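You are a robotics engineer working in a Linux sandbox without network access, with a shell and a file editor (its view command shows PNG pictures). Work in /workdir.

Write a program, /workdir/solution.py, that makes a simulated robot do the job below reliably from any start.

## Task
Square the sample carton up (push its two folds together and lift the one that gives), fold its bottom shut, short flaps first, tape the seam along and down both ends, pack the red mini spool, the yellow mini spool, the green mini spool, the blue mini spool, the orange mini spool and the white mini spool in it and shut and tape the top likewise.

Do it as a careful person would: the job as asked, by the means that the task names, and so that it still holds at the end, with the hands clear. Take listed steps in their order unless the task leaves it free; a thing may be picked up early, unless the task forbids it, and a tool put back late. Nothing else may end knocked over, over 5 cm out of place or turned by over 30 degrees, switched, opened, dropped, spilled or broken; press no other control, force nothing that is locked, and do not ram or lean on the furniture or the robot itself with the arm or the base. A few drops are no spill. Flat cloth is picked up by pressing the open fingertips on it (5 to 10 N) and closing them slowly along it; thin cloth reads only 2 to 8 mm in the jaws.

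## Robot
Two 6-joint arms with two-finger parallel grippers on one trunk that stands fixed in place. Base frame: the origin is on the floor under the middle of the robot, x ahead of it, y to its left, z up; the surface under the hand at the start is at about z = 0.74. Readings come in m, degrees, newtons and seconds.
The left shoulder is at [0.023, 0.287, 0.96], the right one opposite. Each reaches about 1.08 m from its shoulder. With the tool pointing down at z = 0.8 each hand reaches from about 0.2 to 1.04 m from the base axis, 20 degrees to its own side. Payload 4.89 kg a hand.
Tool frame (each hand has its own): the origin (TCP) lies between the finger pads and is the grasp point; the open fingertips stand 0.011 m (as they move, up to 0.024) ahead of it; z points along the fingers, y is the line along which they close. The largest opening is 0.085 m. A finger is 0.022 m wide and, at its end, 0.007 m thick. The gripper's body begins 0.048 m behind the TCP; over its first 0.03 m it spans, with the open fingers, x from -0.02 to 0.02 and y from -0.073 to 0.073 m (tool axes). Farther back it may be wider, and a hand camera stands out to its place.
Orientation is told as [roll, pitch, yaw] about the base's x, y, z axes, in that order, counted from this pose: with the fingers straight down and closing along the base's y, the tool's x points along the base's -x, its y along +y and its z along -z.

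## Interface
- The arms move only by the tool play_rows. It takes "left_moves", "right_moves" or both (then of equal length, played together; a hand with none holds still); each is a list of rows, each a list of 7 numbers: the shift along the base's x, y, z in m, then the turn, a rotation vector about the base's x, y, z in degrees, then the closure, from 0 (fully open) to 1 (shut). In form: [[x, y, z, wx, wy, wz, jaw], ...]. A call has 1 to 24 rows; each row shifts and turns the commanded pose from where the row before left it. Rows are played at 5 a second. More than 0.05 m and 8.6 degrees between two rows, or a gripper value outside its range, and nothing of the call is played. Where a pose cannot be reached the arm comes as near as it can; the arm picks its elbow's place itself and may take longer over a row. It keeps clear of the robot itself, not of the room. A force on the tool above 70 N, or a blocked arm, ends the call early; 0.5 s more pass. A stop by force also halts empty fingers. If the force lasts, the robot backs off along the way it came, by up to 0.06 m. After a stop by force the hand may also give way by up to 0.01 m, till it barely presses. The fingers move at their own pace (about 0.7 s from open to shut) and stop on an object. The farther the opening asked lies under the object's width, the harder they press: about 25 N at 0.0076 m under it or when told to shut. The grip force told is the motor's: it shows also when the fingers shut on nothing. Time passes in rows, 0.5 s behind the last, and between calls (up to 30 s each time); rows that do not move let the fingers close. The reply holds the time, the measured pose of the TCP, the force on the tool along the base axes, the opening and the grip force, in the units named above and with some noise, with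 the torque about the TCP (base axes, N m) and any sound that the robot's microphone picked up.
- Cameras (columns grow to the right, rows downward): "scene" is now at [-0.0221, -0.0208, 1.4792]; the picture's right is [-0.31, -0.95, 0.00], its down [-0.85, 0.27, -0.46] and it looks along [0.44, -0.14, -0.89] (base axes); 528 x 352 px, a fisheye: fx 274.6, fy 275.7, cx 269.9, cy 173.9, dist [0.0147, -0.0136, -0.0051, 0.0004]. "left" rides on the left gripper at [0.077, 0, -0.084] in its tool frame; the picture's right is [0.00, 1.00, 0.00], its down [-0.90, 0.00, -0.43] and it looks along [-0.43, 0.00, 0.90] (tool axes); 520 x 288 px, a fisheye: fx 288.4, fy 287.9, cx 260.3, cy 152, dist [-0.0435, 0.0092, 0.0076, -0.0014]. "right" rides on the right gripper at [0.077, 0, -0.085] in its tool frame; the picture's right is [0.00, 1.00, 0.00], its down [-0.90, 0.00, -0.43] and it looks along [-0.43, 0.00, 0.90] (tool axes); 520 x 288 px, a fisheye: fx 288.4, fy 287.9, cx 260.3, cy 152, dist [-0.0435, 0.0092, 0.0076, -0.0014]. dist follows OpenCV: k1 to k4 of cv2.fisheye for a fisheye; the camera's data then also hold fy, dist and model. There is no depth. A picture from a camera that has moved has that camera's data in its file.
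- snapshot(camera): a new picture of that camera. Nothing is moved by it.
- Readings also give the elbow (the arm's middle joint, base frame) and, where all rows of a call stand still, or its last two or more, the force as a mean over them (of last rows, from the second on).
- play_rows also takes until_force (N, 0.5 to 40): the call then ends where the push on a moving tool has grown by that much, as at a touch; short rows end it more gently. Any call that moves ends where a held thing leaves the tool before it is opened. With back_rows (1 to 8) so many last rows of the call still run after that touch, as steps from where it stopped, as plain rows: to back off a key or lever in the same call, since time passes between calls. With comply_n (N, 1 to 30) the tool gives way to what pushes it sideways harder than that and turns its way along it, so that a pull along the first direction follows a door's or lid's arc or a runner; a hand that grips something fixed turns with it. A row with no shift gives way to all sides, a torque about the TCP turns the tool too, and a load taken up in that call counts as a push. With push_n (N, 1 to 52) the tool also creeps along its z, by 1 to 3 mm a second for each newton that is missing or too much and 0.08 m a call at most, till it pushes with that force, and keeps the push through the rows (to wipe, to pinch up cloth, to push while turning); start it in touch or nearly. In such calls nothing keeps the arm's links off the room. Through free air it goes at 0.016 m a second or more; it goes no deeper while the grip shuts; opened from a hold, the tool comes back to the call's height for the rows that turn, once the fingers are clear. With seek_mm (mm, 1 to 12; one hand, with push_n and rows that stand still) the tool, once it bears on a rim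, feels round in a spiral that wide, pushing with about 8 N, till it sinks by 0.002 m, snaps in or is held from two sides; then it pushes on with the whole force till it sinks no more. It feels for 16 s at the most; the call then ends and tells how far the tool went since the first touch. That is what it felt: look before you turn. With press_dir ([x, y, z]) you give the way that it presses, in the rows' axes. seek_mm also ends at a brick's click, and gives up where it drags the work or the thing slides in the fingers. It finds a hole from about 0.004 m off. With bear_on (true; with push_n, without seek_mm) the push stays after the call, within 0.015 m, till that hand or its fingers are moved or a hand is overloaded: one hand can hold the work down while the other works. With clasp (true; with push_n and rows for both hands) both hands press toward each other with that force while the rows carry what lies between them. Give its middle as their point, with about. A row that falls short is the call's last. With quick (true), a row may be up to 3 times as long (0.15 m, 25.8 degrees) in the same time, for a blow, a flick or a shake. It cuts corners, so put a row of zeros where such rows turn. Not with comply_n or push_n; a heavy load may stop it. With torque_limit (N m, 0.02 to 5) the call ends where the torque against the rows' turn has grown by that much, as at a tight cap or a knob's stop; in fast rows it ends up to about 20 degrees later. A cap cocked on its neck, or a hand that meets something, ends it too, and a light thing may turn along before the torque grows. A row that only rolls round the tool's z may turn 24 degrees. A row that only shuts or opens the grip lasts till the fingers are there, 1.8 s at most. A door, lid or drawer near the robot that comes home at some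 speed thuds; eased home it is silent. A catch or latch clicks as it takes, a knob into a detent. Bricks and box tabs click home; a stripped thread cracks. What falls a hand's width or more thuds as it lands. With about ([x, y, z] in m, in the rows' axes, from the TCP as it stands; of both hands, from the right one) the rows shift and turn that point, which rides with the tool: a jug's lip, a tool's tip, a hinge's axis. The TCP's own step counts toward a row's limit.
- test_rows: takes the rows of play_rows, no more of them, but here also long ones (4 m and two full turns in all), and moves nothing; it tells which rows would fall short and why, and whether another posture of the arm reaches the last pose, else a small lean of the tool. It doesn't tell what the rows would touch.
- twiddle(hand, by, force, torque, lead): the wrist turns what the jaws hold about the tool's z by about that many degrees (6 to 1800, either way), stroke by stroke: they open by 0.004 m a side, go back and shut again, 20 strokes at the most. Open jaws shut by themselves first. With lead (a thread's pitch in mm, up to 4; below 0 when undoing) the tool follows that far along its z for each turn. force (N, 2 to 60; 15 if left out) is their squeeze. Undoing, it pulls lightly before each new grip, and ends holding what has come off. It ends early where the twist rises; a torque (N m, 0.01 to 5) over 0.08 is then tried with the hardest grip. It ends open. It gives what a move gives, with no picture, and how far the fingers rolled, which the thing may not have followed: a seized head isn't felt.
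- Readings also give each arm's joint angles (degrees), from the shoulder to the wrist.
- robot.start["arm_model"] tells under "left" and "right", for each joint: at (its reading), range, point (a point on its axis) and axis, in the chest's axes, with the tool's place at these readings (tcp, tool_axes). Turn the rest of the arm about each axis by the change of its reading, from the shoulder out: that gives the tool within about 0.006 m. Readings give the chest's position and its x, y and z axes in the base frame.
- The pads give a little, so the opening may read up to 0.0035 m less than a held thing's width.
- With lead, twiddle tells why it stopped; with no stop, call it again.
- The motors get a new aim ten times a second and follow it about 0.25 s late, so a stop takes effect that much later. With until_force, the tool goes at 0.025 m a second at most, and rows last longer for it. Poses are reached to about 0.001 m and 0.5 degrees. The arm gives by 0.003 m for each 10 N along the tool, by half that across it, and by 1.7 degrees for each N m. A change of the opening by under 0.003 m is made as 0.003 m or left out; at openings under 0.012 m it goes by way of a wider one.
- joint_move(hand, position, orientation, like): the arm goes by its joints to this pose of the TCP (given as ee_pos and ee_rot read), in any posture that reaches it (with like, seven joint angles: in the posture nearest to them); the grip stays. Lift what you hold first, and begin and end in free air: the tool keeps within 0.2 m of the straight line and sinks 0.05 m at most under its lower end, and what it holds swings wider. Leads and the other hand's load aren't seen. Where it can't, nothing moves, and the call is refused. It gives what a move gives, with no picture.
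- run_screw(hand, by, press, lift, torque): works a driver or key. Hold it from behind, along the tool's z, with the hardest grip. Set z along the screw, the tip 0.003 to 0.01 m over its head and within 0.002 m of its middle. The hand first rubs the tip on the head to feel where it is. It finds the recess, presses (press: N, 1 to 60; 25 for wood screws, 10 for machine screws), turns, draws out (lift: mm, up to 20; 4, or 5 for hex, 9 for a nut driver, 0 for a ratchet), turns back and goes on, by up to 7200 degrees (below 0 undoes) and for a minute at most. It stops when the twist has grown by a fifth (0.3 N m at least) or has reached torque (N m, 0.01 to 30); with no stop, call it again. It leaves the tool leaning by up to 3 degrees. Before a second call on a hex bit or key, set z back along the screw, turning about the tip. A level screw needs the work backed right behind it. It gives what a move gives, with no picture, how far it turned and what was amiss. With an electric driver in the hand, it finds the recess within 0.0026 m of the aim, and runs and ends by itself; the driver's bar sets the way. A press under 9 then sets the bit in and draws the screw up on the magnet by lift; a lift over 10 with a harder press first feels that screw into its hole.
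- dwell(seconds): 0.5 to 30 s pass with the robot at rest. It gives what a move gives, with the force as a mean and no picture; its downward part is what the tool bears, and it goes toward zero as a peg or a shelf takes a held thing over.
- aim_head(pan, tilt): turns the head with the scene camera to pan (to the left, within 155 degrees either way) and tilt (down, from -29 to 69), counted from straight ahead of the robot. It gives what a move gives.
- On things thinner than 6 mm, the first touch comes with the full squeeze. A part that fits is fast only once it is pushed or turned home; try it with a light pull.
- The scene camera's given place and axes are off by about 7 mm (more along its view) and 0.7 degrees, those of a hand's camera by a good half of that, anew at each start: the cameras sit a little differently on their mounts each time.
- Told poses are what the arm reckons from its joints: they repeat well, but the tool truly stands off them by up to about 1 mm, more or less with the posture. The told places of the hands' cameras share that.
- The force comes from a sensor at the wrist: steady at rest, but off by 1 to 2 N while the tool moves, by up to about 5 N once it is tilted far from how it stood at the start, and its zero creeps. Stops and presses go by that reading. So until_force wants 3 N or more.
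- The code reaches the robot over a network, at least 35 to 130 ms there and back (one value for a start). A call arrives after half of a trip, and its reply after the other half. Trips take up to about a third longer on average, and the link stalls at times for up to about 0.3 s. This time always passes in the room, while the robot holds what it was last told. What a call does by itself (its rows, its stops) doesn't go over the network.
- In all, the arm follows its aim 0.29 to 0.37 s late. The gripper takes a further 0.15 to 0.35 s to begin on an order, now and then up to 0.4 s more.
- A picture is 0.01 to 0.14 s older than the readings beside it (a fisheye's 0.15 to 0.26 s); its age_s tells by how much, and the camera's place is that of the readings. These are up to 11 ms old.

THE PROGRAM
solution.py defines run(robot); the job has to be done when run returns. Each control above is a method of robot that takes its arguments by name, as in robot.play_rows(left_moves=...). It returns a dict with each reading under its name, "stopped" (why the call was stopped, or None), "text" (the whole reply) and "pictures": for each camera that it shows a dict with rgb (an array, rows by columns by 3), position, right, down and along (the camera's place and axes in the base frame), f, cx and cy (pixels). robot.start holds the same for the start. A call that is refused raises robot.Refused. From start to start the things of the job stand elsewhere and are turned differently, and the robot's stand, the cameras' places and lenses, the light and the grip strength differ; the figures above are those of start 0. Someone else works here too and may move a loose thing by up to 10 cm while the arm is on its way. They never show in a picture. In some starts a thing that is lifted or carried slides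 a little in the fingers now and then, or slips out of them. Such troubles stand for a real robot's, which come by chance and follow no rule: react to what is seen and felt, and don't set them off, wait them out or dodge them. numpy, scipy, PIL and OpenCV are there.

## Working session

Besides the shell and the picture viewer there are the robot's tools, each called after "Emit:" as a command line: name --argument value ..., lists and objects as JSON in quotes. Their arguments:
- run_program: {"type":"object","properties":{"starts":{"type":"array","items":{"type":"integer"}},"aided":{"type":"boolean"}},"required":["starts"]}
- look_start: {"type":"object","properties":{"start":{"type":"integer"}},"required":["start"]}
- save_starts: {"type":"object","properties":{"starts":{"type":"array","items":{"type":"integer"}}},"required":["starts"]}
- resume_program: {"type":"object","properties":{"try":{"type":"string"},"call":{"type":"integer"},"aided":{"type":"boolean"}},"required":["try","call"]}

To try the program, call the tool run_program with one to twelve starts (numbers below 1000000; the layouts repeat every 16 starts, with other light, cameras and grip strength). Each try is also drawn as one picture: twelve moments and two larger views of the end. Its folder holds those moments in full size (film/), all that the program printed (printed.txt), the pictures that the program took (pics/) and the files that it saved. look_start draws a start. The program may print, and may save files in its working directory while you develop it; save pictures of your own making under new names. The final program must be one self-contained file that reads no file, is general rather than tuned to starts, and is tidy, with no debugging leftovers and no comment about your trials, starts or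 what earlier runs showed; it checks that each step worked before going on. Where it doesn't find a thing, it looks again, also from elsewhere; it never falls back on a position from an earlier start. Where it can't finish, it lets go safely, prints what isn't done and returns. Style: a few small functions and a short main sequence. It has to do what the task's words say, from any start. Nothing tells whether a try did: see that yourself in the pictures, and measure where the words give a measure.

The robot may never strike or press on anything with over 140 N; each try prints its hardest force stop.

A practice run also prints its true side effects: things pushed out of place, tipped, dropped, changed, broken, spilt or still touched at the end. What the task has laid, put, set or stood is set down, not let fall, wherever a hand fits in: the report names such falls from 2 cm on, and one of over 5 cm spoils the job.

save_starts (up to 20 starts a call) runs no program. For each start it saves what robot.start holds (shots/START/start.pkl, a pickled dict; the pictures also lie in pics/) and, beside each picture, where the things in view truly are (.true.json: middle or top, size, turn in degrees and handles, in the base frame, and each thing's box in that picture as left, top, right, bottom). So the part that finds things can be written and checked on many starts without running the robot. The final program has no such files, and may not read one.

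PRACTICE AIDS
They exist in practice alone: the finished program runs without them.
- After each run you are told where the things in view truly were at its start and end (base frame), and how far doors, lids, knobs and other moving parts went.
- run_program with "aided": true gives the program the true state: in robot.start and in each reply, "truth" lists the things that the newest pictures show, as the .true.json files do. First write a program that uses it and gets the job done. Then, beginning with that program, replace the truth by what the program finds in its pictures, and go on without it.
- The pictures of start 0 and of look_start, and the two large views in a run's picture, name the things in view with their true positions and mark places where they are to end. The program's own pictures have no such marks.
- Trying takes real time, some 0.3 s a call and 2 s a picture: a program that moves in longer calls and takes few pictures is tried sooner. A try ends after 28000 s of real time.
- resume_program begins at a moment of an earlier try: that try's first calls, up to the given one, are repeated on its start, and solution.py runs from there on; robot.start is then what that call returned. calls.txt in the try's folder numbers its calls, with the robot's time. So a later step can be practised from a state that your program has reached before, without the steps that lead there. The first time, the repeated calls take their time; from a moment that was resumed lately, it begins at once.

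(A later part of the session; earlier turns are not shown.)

```bash
cd /workdir && cat src/10_base.py
```

```text
"""Squares a flat carton, folds and tapes its bottom, packs six spools and tapes the top."""
import re
from collections import namedtuple
from functools import partial

import cv2
import numpy as np
from scipy.optimize import linear_sum_assignment
from scipy.spatial.transform import Rotation

X, Y, Z = np.eye(3)
HANDS = ("left", "right")
DOWN = np.diag([-1.0, 1.0, -1.0])     # tool axes with the fingers straight down
OPEN = 0.085
TABLE = 0.74
CRUISE = 1.08                         # height at which the hands clear everything on the table

# The carton: inside half length and half width, flap length, card thickness, and the heights
# of the long and the short flaps' creases over the middle of the walls.
LENGTH, WIDTH, FLAP, CARD = 0.12, 0.085, 0.085, 0.0036
LONG_CREASE, SHORT_CREASE = 0.051, 0.047
LID = LONG_CREASE + CARD / 2          # a shut end, from the middle of the walls
RIM = LONG_CREASE + FLAP              # an open end
HEADING = 55.0                        # with the seam turned so, the arms don't cross when taping

SPOOL_RADIUS, SPOOL_HEIGHT = 0.027, 0.038
# The spools in the order of packing, with the logarithms of red over green and green over blue.
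COLOURS = {"red": (0.63, 0.05), "yellow": (0.07, 0.53), "green": (-0.42, 0.33),
           "blue": (-0.18, -0.36), "orange": (0.31, 0.33), "white": (0.0, 0.0)}


class Trouble(Exception):
    """A step did not work."""


# ---------------------------------------------------------------- geometry

def vec(*parts):
    return np.array(parts, float)


def unit(v):
    return v / np.linalg.norm(v, axis=-1, keepdims=True)


def turn(axis, degrees):
    return Rotation.from_rotvec(np.radians(degrees) * axis).as_matrix()


def turn_between(start, end):
    """Rotation vector, in degrees, that takes one orientation to another."""
    return np.degrees(Rotation.from_matrix(end @ start.T).as_rotvec())


class Pose(namedtuple("Pose", "p R opening", defaults=(None,))):
    """A place and axes: those of a thing, or of a tool together with its jaws' opening."""

    def at(self, point):
        """Points given in this frame, in the base frame."""
        return self.p + np.asarray(point, float) @ self.R.T

    def local(self, point):
        return (np.asarray(point, float) - self.p) @ self.R

    def carry(self, pose):
        """A pose given in this frame, in the base frame."""
        return Pose(self.at(pose.p), self.R @ pose.R, pose.opening)

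    def relate(self, pose):
        """A pose given in the base frame, in this frame."""
        return Pose(self.local(pose.p), self.R.T @ pose.R, pose.opening)

    def shift(self, by):
        return self._replace(p=self.p + by)

    def spin(self, degrees):
        return self._replace(R=turn(Z, degrees) @ self.R)

    def height(self, z):
        return self.shift(Z * (z - self.p[2]))

    def jaws(self, opening):
        return self._replace(opening=opening)

    @property
    def heading(self):
        return np.degrees(np.arctan2(self.R[1, 0], self.R[0, 0]))


def level(place, z, heading=0.0):
    return Pose(vec(place[0], place[1], z), turn(Z, heading))


def apart(places, start, end=None):
    """Distances, seen from above, from a place or from the stretch between two places."""
    offsets = (places - start)[..., :2]
    if end is not None:
        way = (end - start)[:2]
        offsets = offsets - np.clip(offsets @ way / (way @ way + 1e-9), 0, 1)[..., None] * way
    return np.linalg.norm(offsets, axis=-1)


def tip_reach(opening):
    """How far the fingertips stand ahead of the TCP."""
    return np.interp(opening, [0, 0.03, 0.045, 0.06, 0.075, OPEN],
                     [0.0235, 0.023, 0.0213, 0.0187, 0.0143, 0.0105])


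def tip_at(point, R, opening, x=0.0, y=0.0):
    """The tool pose that puts the spot (x, y) of the fingertips' plane at a point."""
    return Pose(point - R @ vec(x, y, tip_reach(opening)), R, opening)


def tip_on(point, normal, R, opening, finger=0):
    """The tool pose that rests both fingertips, or finger +1 or -1, on a face."""
    slope = np.abs(normal @ R)
    half = 0.00325 if finger else opening / 2 + 0.0065
    return tip_at(point + normal * (0.011 * slope[0] + half * slope[1]), R, opening,
                  y=finger * (opening / 2 + 0.00325))


# ---------------------------------------------------------------- the arms

MIRROR = {"left": np.diag([1.0, -1.0, 1.0]), "right": np.eye(3)}
SHOULDER = vec(0.06, -0.42, 0.96)     # of the right arm; the left one is its mirror image
UPPER_ARM, FOREARM, WRIST_OFFSET, WRIST, HAND = 0.425, 0.392, 0.134, 0.1, 0.242
JOINT_RANGE = vec([-165, -90, 18, -60, 12, -170], [165, 107, 159, 267, 165, 170])


def joints_for(hand, pose):
    """Joint angles that reach a pose with the elbow up, or None."""
    mirror = MIRROR[hand]
    R = mirror @ pose.R @ mirror
    wrist = mirror @ pose.p - R[:, 2] * HAND - SHOULDER
    radius = np.hypot(*wrist[:2])
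    if radius <= WRIST_OFFSET:
        return None
    q1 = np.degrees(np.arctan2(wrist[1], wrist[0]) - np.arcsin(WRIST_OFFSET / radius))
    along = R[:, 2] @ turn(Z, q1)
    q5 = np.degrees(np.arccos(np.clip(along[1], -1, 1)))
    pitch = np.degrees(np.arctan2(-along[0], -along[2]))
    out, _, up = wrist @ turn(Z, q1) - turn(Y, pitch)[:, 0] * WRIST
    bend = (out ** 2 + up ** 2 - UPPER_ARM ** 2 - FOREARM ** 2) / (2 * UPPER_ARM * FOREARM)
    if abs(bend) > 1:
        return None
    q3 = np.degrees(np.arccos(bend))
    q2 = np.degrees(np.arctan2(out, up)
                    - np.arctan2(FOREARM * np.sqrt(1 - bend ** 2), UPPER_ARM + FOREARM * bend))
    q = vec(q1, q2, q3, (q2 + q3 - pitch + 76) % 360 - 76, q5, 0)
    roll = tool_axes("right", q).T @ R
    q[5] = np.degrees(np.arctan2(roll[1, 0], roll[0, 0]))
    return q


def tool_axes(hand, q):
    R = turn(Z, q[0]) @ turn(Y, q[1] + q[2] - q[3]) @ turn(X, 90 - q[4]) @ DOWN @ turn(Z, q[5])
    return MIRROR[hand] @ R @ MIRROR[hand]


def forearm_end(hand, pose):
    q = joints_for(hand, pose)
    arm = (turn(Y, q[1]) * UPPER_ARM + turn(Y, q[1] + q[2]) * FOREARM) @ Z
    return MIRROR[hand] @ (SHOULDER + turn(Z, q[0]) @ arm)


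def reaches(hand, *poses):
    """Whether the arm reaches these poses with some room left in every joint."""
    return all(q is not None and np.all(q > JOINT_RANGE[0]) and np.all(q < JOINT_RANGE[1])
               for q in (joints_for(hand, pose) for pose in poses))


def within_reach(hand, pose):
    """The pose, drawn toward the shoulder as far as the arm's length asks."""
    inward = unit((MIRROR[hand] @ SHOULDER - pose.p) * vec(1, 1, 0))
    for drawn in np.arange(0, 0.3, 0.005):
        q = joints_for(hand, pose.shift(inward * drawn))
        if q is not None and q[2] > JOINT_RANGE[0, 2]:
            return pose.shift(inward * drawn)
    return pose


def blend(start, end, part):
    R = Rotation.from_rotvec(np.radians(turn_between(start.R, end.R)) * part).as_matrix()
    return Pose(start.p + (end.p - start.p) * part, R @ start.R, end.opening)


def rows_needed(start, end, step, spin):
    return max(1, int(np.ceil(max(np.linalg.norm(end.p - start.p) / step,
                                  np.linalg.norm(turn_between(start.R, end.R)) / spin))))


def subdivide(start, stations, step, spin):
    """Fills in rows between stations; each is a dict with a pose for either hand."""
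    rows = []
    for end in stations:
        count = max(rows_needed(start[h], end[h], step, spin) for h in HANDS)
        rows += [{h: blend(start[h], end[h], (k + 1) / count) for h in HANDS} for k in range(count)]
        start = end
    return rows


class Arms:
    """Moves both hands through absolute poses and keeps the latest readings."""

    def __init__(self, robot):
        self.robot = robot
        self.reply = robot.start
        self.told = {h: self.measured(h) for h in HANDS}    # the robot's own commanded poses
        self.goal = dict(self.told)                         # where the hands are meant to be
        self.sounds = ""
        self.held = None                                    # a hand, and where it took what it carries

    def measured(self, hand):
        R = Rotation.from_euler("xyz", self.reply[hand + "_ee_rot"], degrees=True).as_matrix()
        return Pose(vec(*self.reply[hand + "_ee_pos"]), R @ DOWN, self.reply[hand + "_opening"])

    def force(self, hand):
        return vec(*self.reply[hand + "_ft_force"])

    def picture(self, camera):
        return self.robot.snapshot(camera=camera)["pictures"][camera]

    def go(self, left=None, right=None, step=0.04, spin=8.0):
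        """Moves along a pose or a list of poses for each hand; a hand with none holds its own."""
        paths = {h: [path] if isinstance(path, Pose) else path
                 for h, path in zip(HANDS, (left, right)) if path is not None}
        stations = [{**self.goal, **dict(zip(paths, poses))} for poses in zip(*paths.values())]
        rows = subdivide(self.goal, stations, step, spin)
        while rows:
            rows = subdivide(self.told, rows[:1], 0.049, 8.5) + rows[1:]
            rows = rows[self.play(rows[:24]):]
        self.goal = stations[-1]

    def play(self, rows):
        """Plays one call and returns how many of its rows are done."""
        moves = {h + "_moves": [[*(b[h].p - a[h].p).tolist(), *turn_between(a[h].R, b[h].R).tolist(),
                                 float(np.clip(1 - b[h].opening / OPEN, 0, 1))]
                                for a, b in zip([self.told] + rows, rows)] for h in HANDS}
        self.reply = self.robot.play_rows(**moves)
        self.sounds += " ".join(re.findall(r"heard:(.*)", self.reply["text"]))
        why = self.reply["stopped"] or "".join(re.findall(r".*out of reach.*", self.reply["text"]))
        if not why:
            self.told = rows[-1]
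            return len(rows)
        row = re.search(r"row (\d+)", why)
        done = min(int(row[1]), len(rows)) - 1 if row else len(rows) - 1
        self.told = {h: self.measured(h).jaws(rows[done][h].opening) for h in HANDS}
        if "held thing left" in why:      # also told when two fingers just stop touching the card
            return done
        self.goal = dict(self.told)
        raise Trouble(why)

    def shift(self, hand, by, step=0.04):
        self.go(**{hand: self.goal[hand].shift(by)}, step=step)

    def grip(self, hand, opening):
        """Moves the jaws and returns the opening that they reach."""
        self.go(**{hand: self.goal[hand].jaws(opening)})
        return self.measured(hand).opening

    def rebase(self, *hands):
        """Counts further moves from where hands in free air truly are."""
        poses = {h: self.measured(h).jaws(self.goal[h].opening) for h in hands}
        self.told, self.goal = {**self.told, **poses}, {**self.goal, **poses}

    def travel(self, over=CRUISE, **ends):
        """Goes up, across and down to poses in free air, turning the way that the joints allow."""
        legs = {}
        for hand, end in ends.items():
            self.rebase(hand)
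            start = self.goal[hand]
            first = np.delete(vec(*self.reply[hand + "_joint angles"]), 2)
            last = joints_for(hand, end)
            if last is None:
                raise Trouble(f"the {hand} hand cannot reach {end.p.round(2)}")
            legs[hand] = (start.height(max(over, start.p[2])), end.height(max(over, end.p[2])),
                          first, last)
        count = 1 + int(max(max(np.abs(last - first).max() / 7, np.linalg.norm(b.p - a.p) / 0.04)
                            for a, b, first, last in legs.values()))
        paths = {}
        for hand, (a, b, first, last) in legs.items():
            across = [Pose(a.p + (b.p - a.p) * t, tool_axes(hand, first + (last - first) * t), b.opening)
                      for t in np.arange(1, count) / count]
            paths[hand] = [within_reach(hand, pose) for pose in (a, *across, b)] + [ends[hand]]
        self.go(**paths, spin=8.4)

    def stay_near(self, **ends):
        """Travels with those hands that aren't about there already."""
        ends = {h: end for h, end in ends.items() if rows_needed(self.goal[h], end, 0.03, 6) > 1}
        if ends:
            self.travel(**ends)

    def park(self, *hands):
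        self.stay_near(**{h: Pose(MIRROR[h] @ vec(0.5, -0.45, CRUISE), DOWN, OPEN) for h in hands})

    def check_hold(self):
        hand, _ = self.held
        if self.measured(hand).opening < self.goal[hand].opening + 0.002:
            self.held = None
            raise Trouble(f"the {hand} hand lost what it carried")

    def release(self, hand, opening):
        self.check_hold()
        self.held = None
        self.grip(hand, opening)

    def set_down(self, hand, pose, over):
        """Carries the held thing to a pose, opens the jaws as that tells, and rises."""
        holding = pose.jaws(self.goal[hand].opening)
        self.travel(**{hand: holding.shift(Z * 0.05)}, over=over)
        self.rebase(hand)
        self.go(**{hand: holding}, step=0.007)
        self.release(hand, pose.opening)
        self.shift(hand, Z * 0.07)

    def press(self, hand, direction, newtons, limit, unloaded=None):
        """Advances in small steps until the hand pushes so hard; returns how far it went."""
        unloaded = self.force(hand) if unloaded is None else unloaded
        gone = 0.0
        while (unloaded - self.force(hand)) @ direction < newtons:
            if gone >= limit:
                raise Trouble(f"the {hand} hand found nothing to press on")
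            self.shift(hand, direction * 0.003)
            gone += 0.003
        return gone
```

```bash
cd /workdir && cat src/20_vision.py
```

```text
# ---------------------------------------------------------------- fitting outlines to pictures

class View:
    """A picture whose colours, as logarithms, can be read along rays; NaN where it shows nothing."""

    def __init__(self, picture):
        self.camera = Pose(vec(*picture["position"]),
                           vec(picture["right"], picture["down"], picture["along"]).T)
        self.focus, self.middle = vec(picture["f"], picture["fy"]), vec(picture["cx"], picture["cy"])
        self.lens = [*picture["dist"][::-1], 1]
        self.image = np.log(cv2.GaussianBlur(np.float32(picture["rgb"]), (0, 0), 0.7) + 30)

    def hide(self, polygons):
        cv2.fillPoly(self.image, list(np.int32(polygons)), (np.nan,) * 3)

    def pixels(self, rays):
        aside = np.hypot(rays[..., 0], rays[..., 1]) + 1e-9
        angle = np.minimum(np.arctan2(aside, rays[..., 2]), 1.4)
        scale = angle * np.polyval(self.lens, angle ** 2) / aside
        return np.float32(rays[..., :2] * scale[..., None] * self.focus + self.middle)

    def read(self, rays):
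        return cv2.remap(self.image, self.pixels(rays), None, cv2.INTER_LINEAR, borderValue=(np.nan,) * 3)

    def colours(self, points):
        return self.read(self.camera.local(points)[None])[0]


# An outline is an array of samples. Each has a point, the way out of the thing, a direction
# along which it must be seen more than along that way, and weights for the change of colour.
DARK, BROWN, RED = vec(1, 1, 1), vec(-9, 12, 0), vec(-6, 6, 0)


def line(start, end, outward, weights, count, seen=9 * Z):
    return vec(*[(start + (end - start) * t, outward, seen, weights)
                 for t in (np.arange(count) + 0.5) / count])


def circle(count):
    return vec(*[turn(Z, a) @ X for a in np.arange(count) * 360 / count])


def ring(middle, radius, weights, count):
    return vec(*[(middle + out * radius, out, 9 * Z, weights) for out in circle(count)])


def block(middle, half, weights, pitch, axes=np.eye(3)):
    """The twelve edges of a block; only those on its silhouette count in a view."""
    faces = unit(np.linalg.inv(axes).T)
    edges = []
    for i, j, k in ((0, 1, 2), (1, 2, 0), (2, 0, 1)):
        for a, b in ((1, 1), (1, -1), (-1, 1), (-1, -1)):
            centre = middle + a * half[j] * axes[j] + b * half[k] * axes[k]
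            outward, seen = a * faces[j] + b * faces[k], a * faces[j] - b * faces[k]
            edges.append(line(centre - half[i] * axes[i], centre + half[i] * axes[i], unit(outward), weights,
                              round(2 * half[i] / pitch) or 1, seen / np.linalg.norm(outward)))
    return np.concatenate(edges)


def match(views, outline, places, axes, reach):
    """Scores poses by the changes of colour between both sides of the outline, so far from it."""
    points, outward, seen, weights = outline.transpose(1, 0, 2)
    total, count, wanted = np.zeros((3, len(places)))
    for view in views:
        for part in np.array_split(np.arange(len(places)), 1 + len(places) // 2000):
            rays = points - np.einsum("pi,pij->pj", view.camera.p - places[part], axes[part])[:, None]
            shown = np.abs((rays * outward).sum(-1)) < np.abs((rays * seen).sum(-1))
            into = axes[part].transpose(0, 2, 1) @ view.camera.R
            change = view.read((rays + outward * reach) @ into) - view.read((rays - outward * reach) @ into)
            change = np.where(shown, (change * weights).sum(-1), np.nan)
            total[part] += np.nansum(change / (1 + np.abs(change)), axis=1)
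            count[part] += np.isfinite(change).sum(axis=1)
            wanted[part] = shown.sum(axis=1)
    return total / np.maximum(count, 0.7 * wanted + 1)


def lattice(counts):
    ticks = [np.arange(-n, n + 1) for n in np.ceil(counts)]
    return np.stack(np.meshgrid(*ticks), axis=-1).reshape(-1, len(ticks))


def fit(views, outline, pose, spans, step, reach=0.002):
    """The best pose of an outline and its score, searched from coarse to fine.

    spans are the three shifts and three turns, in the given pose's axes, that are searched."""
    size = np.linalg.norm(outline[:, 0, :2], axis=1).max()
    units = np.repeat([1, np.degrees(1 / size)], 3)
    cells = lattice(spans / units / step)
    while True:
        moves = cells * units * step
        places = pose.at(moves[:, :3])
        axes = pose.R @ Rotation.from_rotvec(np.radians(moves[:, 3:])).as_matrix()
        scores = match(views, outline, places, axes, max(step, reach))
        best = np.argsort(-scores)[:60]
        if step < reach / 4:
            return Pose(places[best[0]], axes[best[0]]), scores[best[0]]
        cells = np.unique((2 * cells[best, None] + lattice(np.sign(spans))).reshape(-1, 6), axis=0)
        step /= 2


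# ---------------------------------------------------------------- the things' outlines

def pad_outline(side):
    corners = vec([-0.0096, 0.0425, -0.011], [-0.0096, 0.0425, 0.009], [0.0096, 0.0425, 0.009],
                  [0.0096, 0.05, 0.009], [0.0096, 0.05, 0.004]) * (1, side, 1)
    outward = unit(vec([-1, -side, 0], [0, -side, 1], [1, 0, 1], [1, side, 0]))
    return np.concatenate([line(a, b, out, DARK, count)
                           for a, b, out, count in zip(corners, corners[1:], outward, (6, 8, 6, 3))])


PADS = np.concatenate([pad_outline(1), pad_outline(-1)])
FINGER_IN_PICTURE = vec((0, 288), (0, 235), (80, 215), (105, 175), (150, 175), (172, 225), (155, 288))
TABLE_CORNER = np.concatenate([line(0 * X, -1.2 * Y, -X, vec(-3, 1, 0), 30),
                               line(0 * X, 0.5 * X, Y, vec(-3, 1, 0), 15)])

# A spool, from the middle of its top; its black flange looks white where a lamp glares on it.
SPOOL_SHELL = np.concatenate([ring(0 * Z, SPOOL_RADIUS, DARK, 12), vec(*[
    (out * SPOOL_RADIUS - Z * SPOOL_HEIGHT, unit(out - Z), unit(out + Z), DARK) for out in circle(10)])])
SPOOL_LOOKS = (np.concatenate([SPOOL_SHELL, ring(0 * Z, 0.0225, -DARK, 10), ring(0 * Z, 0.0135, DARK, 10)]),
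               np.concatenate([SPOOL_SHELL, ring(0 * Z, 0.006, DARK, 10)]))

# The gun's frame has its origin in the handle, x toward the roller and z up as the gun lies.
GUN_HEIGHT, HUB, HUB_RADIUS = 0.029, vec(0.13, 0.027, 0.0265), 0.0367
ROLLER, ROLLER_RADIUS = vec(0.235, -0.032, 0), 0.012
GUN = np.concatenate([ring(HUB, HUB_RADIUS, RED, 24), block(X * 0.0075, (0.0675, 0.011, 0.016), RED, 0.012)])
HUB_RING = np.concatenate([ring(0 * Z, HUB_RADIUS + offset, weights, 20)
                           for offset, weights in ((0, RED), (0.0007, DARK), (-0.0007, -DARK))])


class Form:
    """A shape that the carton takes: its outline and the height of its frame over the table."""

    def __init__(self, outline, height):
        self.outline, self.height = outline, height
        self.low, self.high = outline[:, 0].min(axis=0), outline[:, 0].max(axis=0)


def tube_form(angle):
    """The lying carton, opened by an angle; the frame is under the middle of the lowest wall."""
    rising = turn(X, 90 - angle) @ Z
    card = CARD * rising[2]
    return Form(block(Z * CARD + rising * WIDTH, (RIM, LENGTH + card, WIDTH + card), BROWN, 0.02,
                      vec(X, Y, rising)), 0.0)


def box_form(low, high):
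    return Form(block((vec(*low) + high) / 2, (high - vec(*low)) / 2, BROWN, 0.02), -low[2])


TUBES = {tube_form(angle): angle for angle in (2, 14, 26, 38, 50, 60, 70, 80, 90)}
FLAT = next(iter(TUBES))
OPEN_ENDED, UPTURNED, UPRIGHT, SHUT = (
    box_form((-WIDTH - CARD, -LENGTH - CARD, -below), (WIDTH + CARD, LENGTH + CARD, above))
    for below, above in ((RIM, RIM), (RIM, LID), (LID, RIM), (LID, LID)))
ON_END = box_form((-RIM, -WIDTH - CARD, -LENGTH - CARD), (LID, WIDTH + CARD, LENGTH + CARD))


# ---------------------------------------------------------------- finding the things

class Scene:
    """Looks for the things and keeps where they were last seen."""

    def __init__(self, arms):
        self.arms = arms
        self.camera_errors = {"scene": 0 * X}
        self.table = self.form = self.carton = self.gun = None
        self.work = self.packing = self.gun_home = None      # places chosen by plan_places
        self.spools, self.packed = {}, []

    def view(self, camera, picture=None, tool=None):
        view = View(picture or self.arms.picture(camera))
        error = self.camera_errors[camera]
        if camera in HANDS:
            error = (tool or self.arms.measured(camera)).R @ error
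            view.hide([FINGER_IN_PICTURE, FINGER_IN_PICTURE * (-1, 1) + (view.image.shape[1], 0)])
        view.camera = view.camera.shift(-error)
        return view

    def look_at(self, hand, target, distance, heading=0.0, leans=range(0, 60, 5)):
        """A view from a hand that looks down at a place, as steeply as the arm reaches."""
        back = vec(0.077, 0, -0.084) + vec(-0.36, 0, 0.93) * distance
        axes = [turn(Z, heading) @ turn(Y, -lean) @ DOWN for lean in leans]
        poses = [Pose(target - R @ back, R, OPEN) for R in axes]
        self.arms.stay_near(**{hand: next((pose for pose in poses if reaches(hand, pose)), poses[-1])})
        return self.view(hand)

    def calibrate(self, hand, shots):
        """Tells from the fingertips in its pictures how far a hand's camera sits off its told place."""
        views = [View(picture) for picture, _ in shots]
        for view, (_, tool) in zip(views, shots):
            view.camera = tool.relate(view.camera)
        pads, score = fit(views, PADS, level((0, 0), 0), (0.014, 0.014, 0.018, 0, 0, 0), 0.002, 0.0007)
        self.camera_errors[hand] = pads.p * (score > 0.4)

    def survey(self, aside=0.0, hands=HANDS):
        """Views of the whole table from either hand."""
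        shots = {hand: [] for hand in hands}
        for x, y in ((0.52, 0.02), (0.63, 0.2), (0.74, 0.1)):
            places = {"left": vec(x - aside, y + aside, 1.1), "right": vec(x - aside, -0.4 - y - aside, 1.1)}
            self.arms.travel(**{hand: Pose(places[hand], DOWN, OPEN) for hand in hands})
            for hand in hands:
                shots[hand].append((self.arms.picture(hand), self.arms.measured(hand)))
        for hand in set(hands) - set(self.camera_errors):
            self.calibrate(hand, shots[hand])
        return {hand: [self.view(hand, *shot) for shot in shots[hand]] for hand in hands}

    def find_everything(self):
        for aside in (0.0, 0.06, 0.12):
            left, right = self.survey(aside).values()
            self.table, table_score = fit(left[:2] + right[:1], TABLE_CORNER, level((0.57, 0.33), TABLE),
                                          (0.2, 0.25, 0, 0, 0, 10), 0.025)
            self.carton, carton_score = fit([left[0], right[0], right[2]], FLAT.outline,
                                            self.table.carry(level((0.24, -0.52), 0)),
                                            (0.16, 0.25, 0, 0, 0, 60), 0.016)
            self.gun, gun_score = fit(right, GUN, self.table.carry(level((0.17, -0.92), GUN_HEIGHT)),
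                                      (0.18, 0.25, 0, 0, 0, 70), 0.012)
            self.form = FLAT
            self.find_spools(left)
            if min(table_score, carton_score, gun_score) > 0.27 and len(self.spools) == len(COLOURS):
                return
        raise Trouble("not all things were found")

    def find_spools(self, views):
        """Notes, by their colours, the spools that stand on the table."""
        places = self.table.at(vec(0.27, -0.45, SPOOL_HEIGHT) + lattice((87, 147, 0)) * 0.003)
        places = places[self.carton_gap(places - Z * SPOOL_HEIGHT) > 0.015]
        axes = np.broadcast_to(np.eye(3), (len(places), 3, 3))
        scores = np.max([match(views, look, places, axes, 0.0025) for look in SPOOL_LOOKS], axis=0)
        wanted, found = [colour for colour in COLOURS if colour not in self.packed], []
        while len(found) < len(wanted) and scores.max() > 0.25:
            found.append(places[scores.argmax()])
            scores[apart(places, found[-1]) < 0.05] = 0
        misfit = np.zeros((len(wanted), len(found)))
        for column, place in enumerate(found):
            colours = np.concatenate([view.colours(place + circle(12) * 0.018) for view in views])
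            tint = np.nanmedian(-np.diff(colours), axis=0)
            misfit[:, column] = [np.sum((tint - COLOURS[colour]) ** 2) for colour in wanted]
        self.spools = {wanted[row]: found[column] for row, column in zip(*linear_sum_assignment(misfit))}

    def spool(self, colour):
        """Where a spool stands; it is searched for if that isn't known."""
        for aside in (0.0, -0.1, 0.08):
            if colour not in self.spools:
                self.arms.park("right")
                self.find_spools(self.survey(aside, ("left",))["left"])
        if colour not in self.spools:
            raise Trouble(f"the {colour} spool was not found")
        return self.spools[colour]

    def spool_under(self, hand, place):
        """Where a spool stands that is expected under a hand, or None."""
        view = self.view(hand)
        spool, score = max((fit([view], look, level(place, place[2]), (0.025, 0.025, 0, 0, 0, 0), 0.002, 0.0015)
                            for look in SPOOL_LOOKS), key=lambda found: found[1])
        return spool.p if score > 0.3 else None

    def find_carton(self, headings, place=None):
        """Tells which form the carton has, out of those that are given with their expected headings."""
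        place = self.carton.p if place is None else place
        top = max(form.height + form.high[2] for form in headings)
        for look, (distance, heading) in enumerate(((0.4, 0), (0.5, 35), (0.5, -30))):
            view = self.look_at("right", level(place, TABLE + top / 2).p, distance + top / 3, heading)
            spans = (0.12, 0.12, 0, 0, 0, 20) if look == 0 else (0.22, 0.22, 0, 0, 0, 60)
            fits = {form: fit([view], form.outline, level(place, TABLE + form.height, heading), spans, 0.014)
                    for form, heading in headings.items()}
            form = max(fits, key=lambda form: fits[form][1])
            if fits[form][1] > 0.3:
                self.form, self.carton = form, fits[form][0]
                return form
        raise Trouble("the carton was not found")

    @property
    def clear_height(self):
        """The height of a TCP that carries a spool over the carton and all else that it works with."""
        return TABLE + max(self.form.height + self.form.high[2], SPOOL_HEIGHT) + 0.055

    def carton_gap(self, points):
        local = self.carton.local(points)
        return np.maximum(self.form.low - local, local - self.form.high).max(axis=-1)

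    def gun_under_hand(self):
        gun, score = fit([self.view("right")], GUN, self.gun, (0.1, 0.1, 0, 0, 0, 20), 0.008)
        return gun if score > 0.45 else None

    def find_gun(self):
        for distance, heading in ((0.42, 0), (0.55, 30)):
            view = self.look_at("right", self.gun.at(HUB), distance, heading)
            gun, score = fit([view], GUN, self.gun, (0.3, 0.35, 0, 0, 0, 180), 0.014)
            if score > 0.35:
                self.gun = gun
                return
        raise Trouble("the gun was not found")

    def gun_in_hand(self, grasp):
        """The tool's pose in the gun's frame, which was about the given one."""
        tool = self.arms.measured("right").jaws(0)
        hub = tool.carry(grasp.relate(Pose(HUB, np.eye(3))))
        seen, score = fit([self.view("right")], HUB_RING, hub, (0.024, 0.002, 0.02, 0, 12, 0), 0.002, 0.0007)
        if score < 0.4:
            raise Trouble("the gun does not sit well in the hand")
        grasp = seen.relate(tool).shift(HUB)
        return grasp.shift(-Y * grasp.p[1])
```

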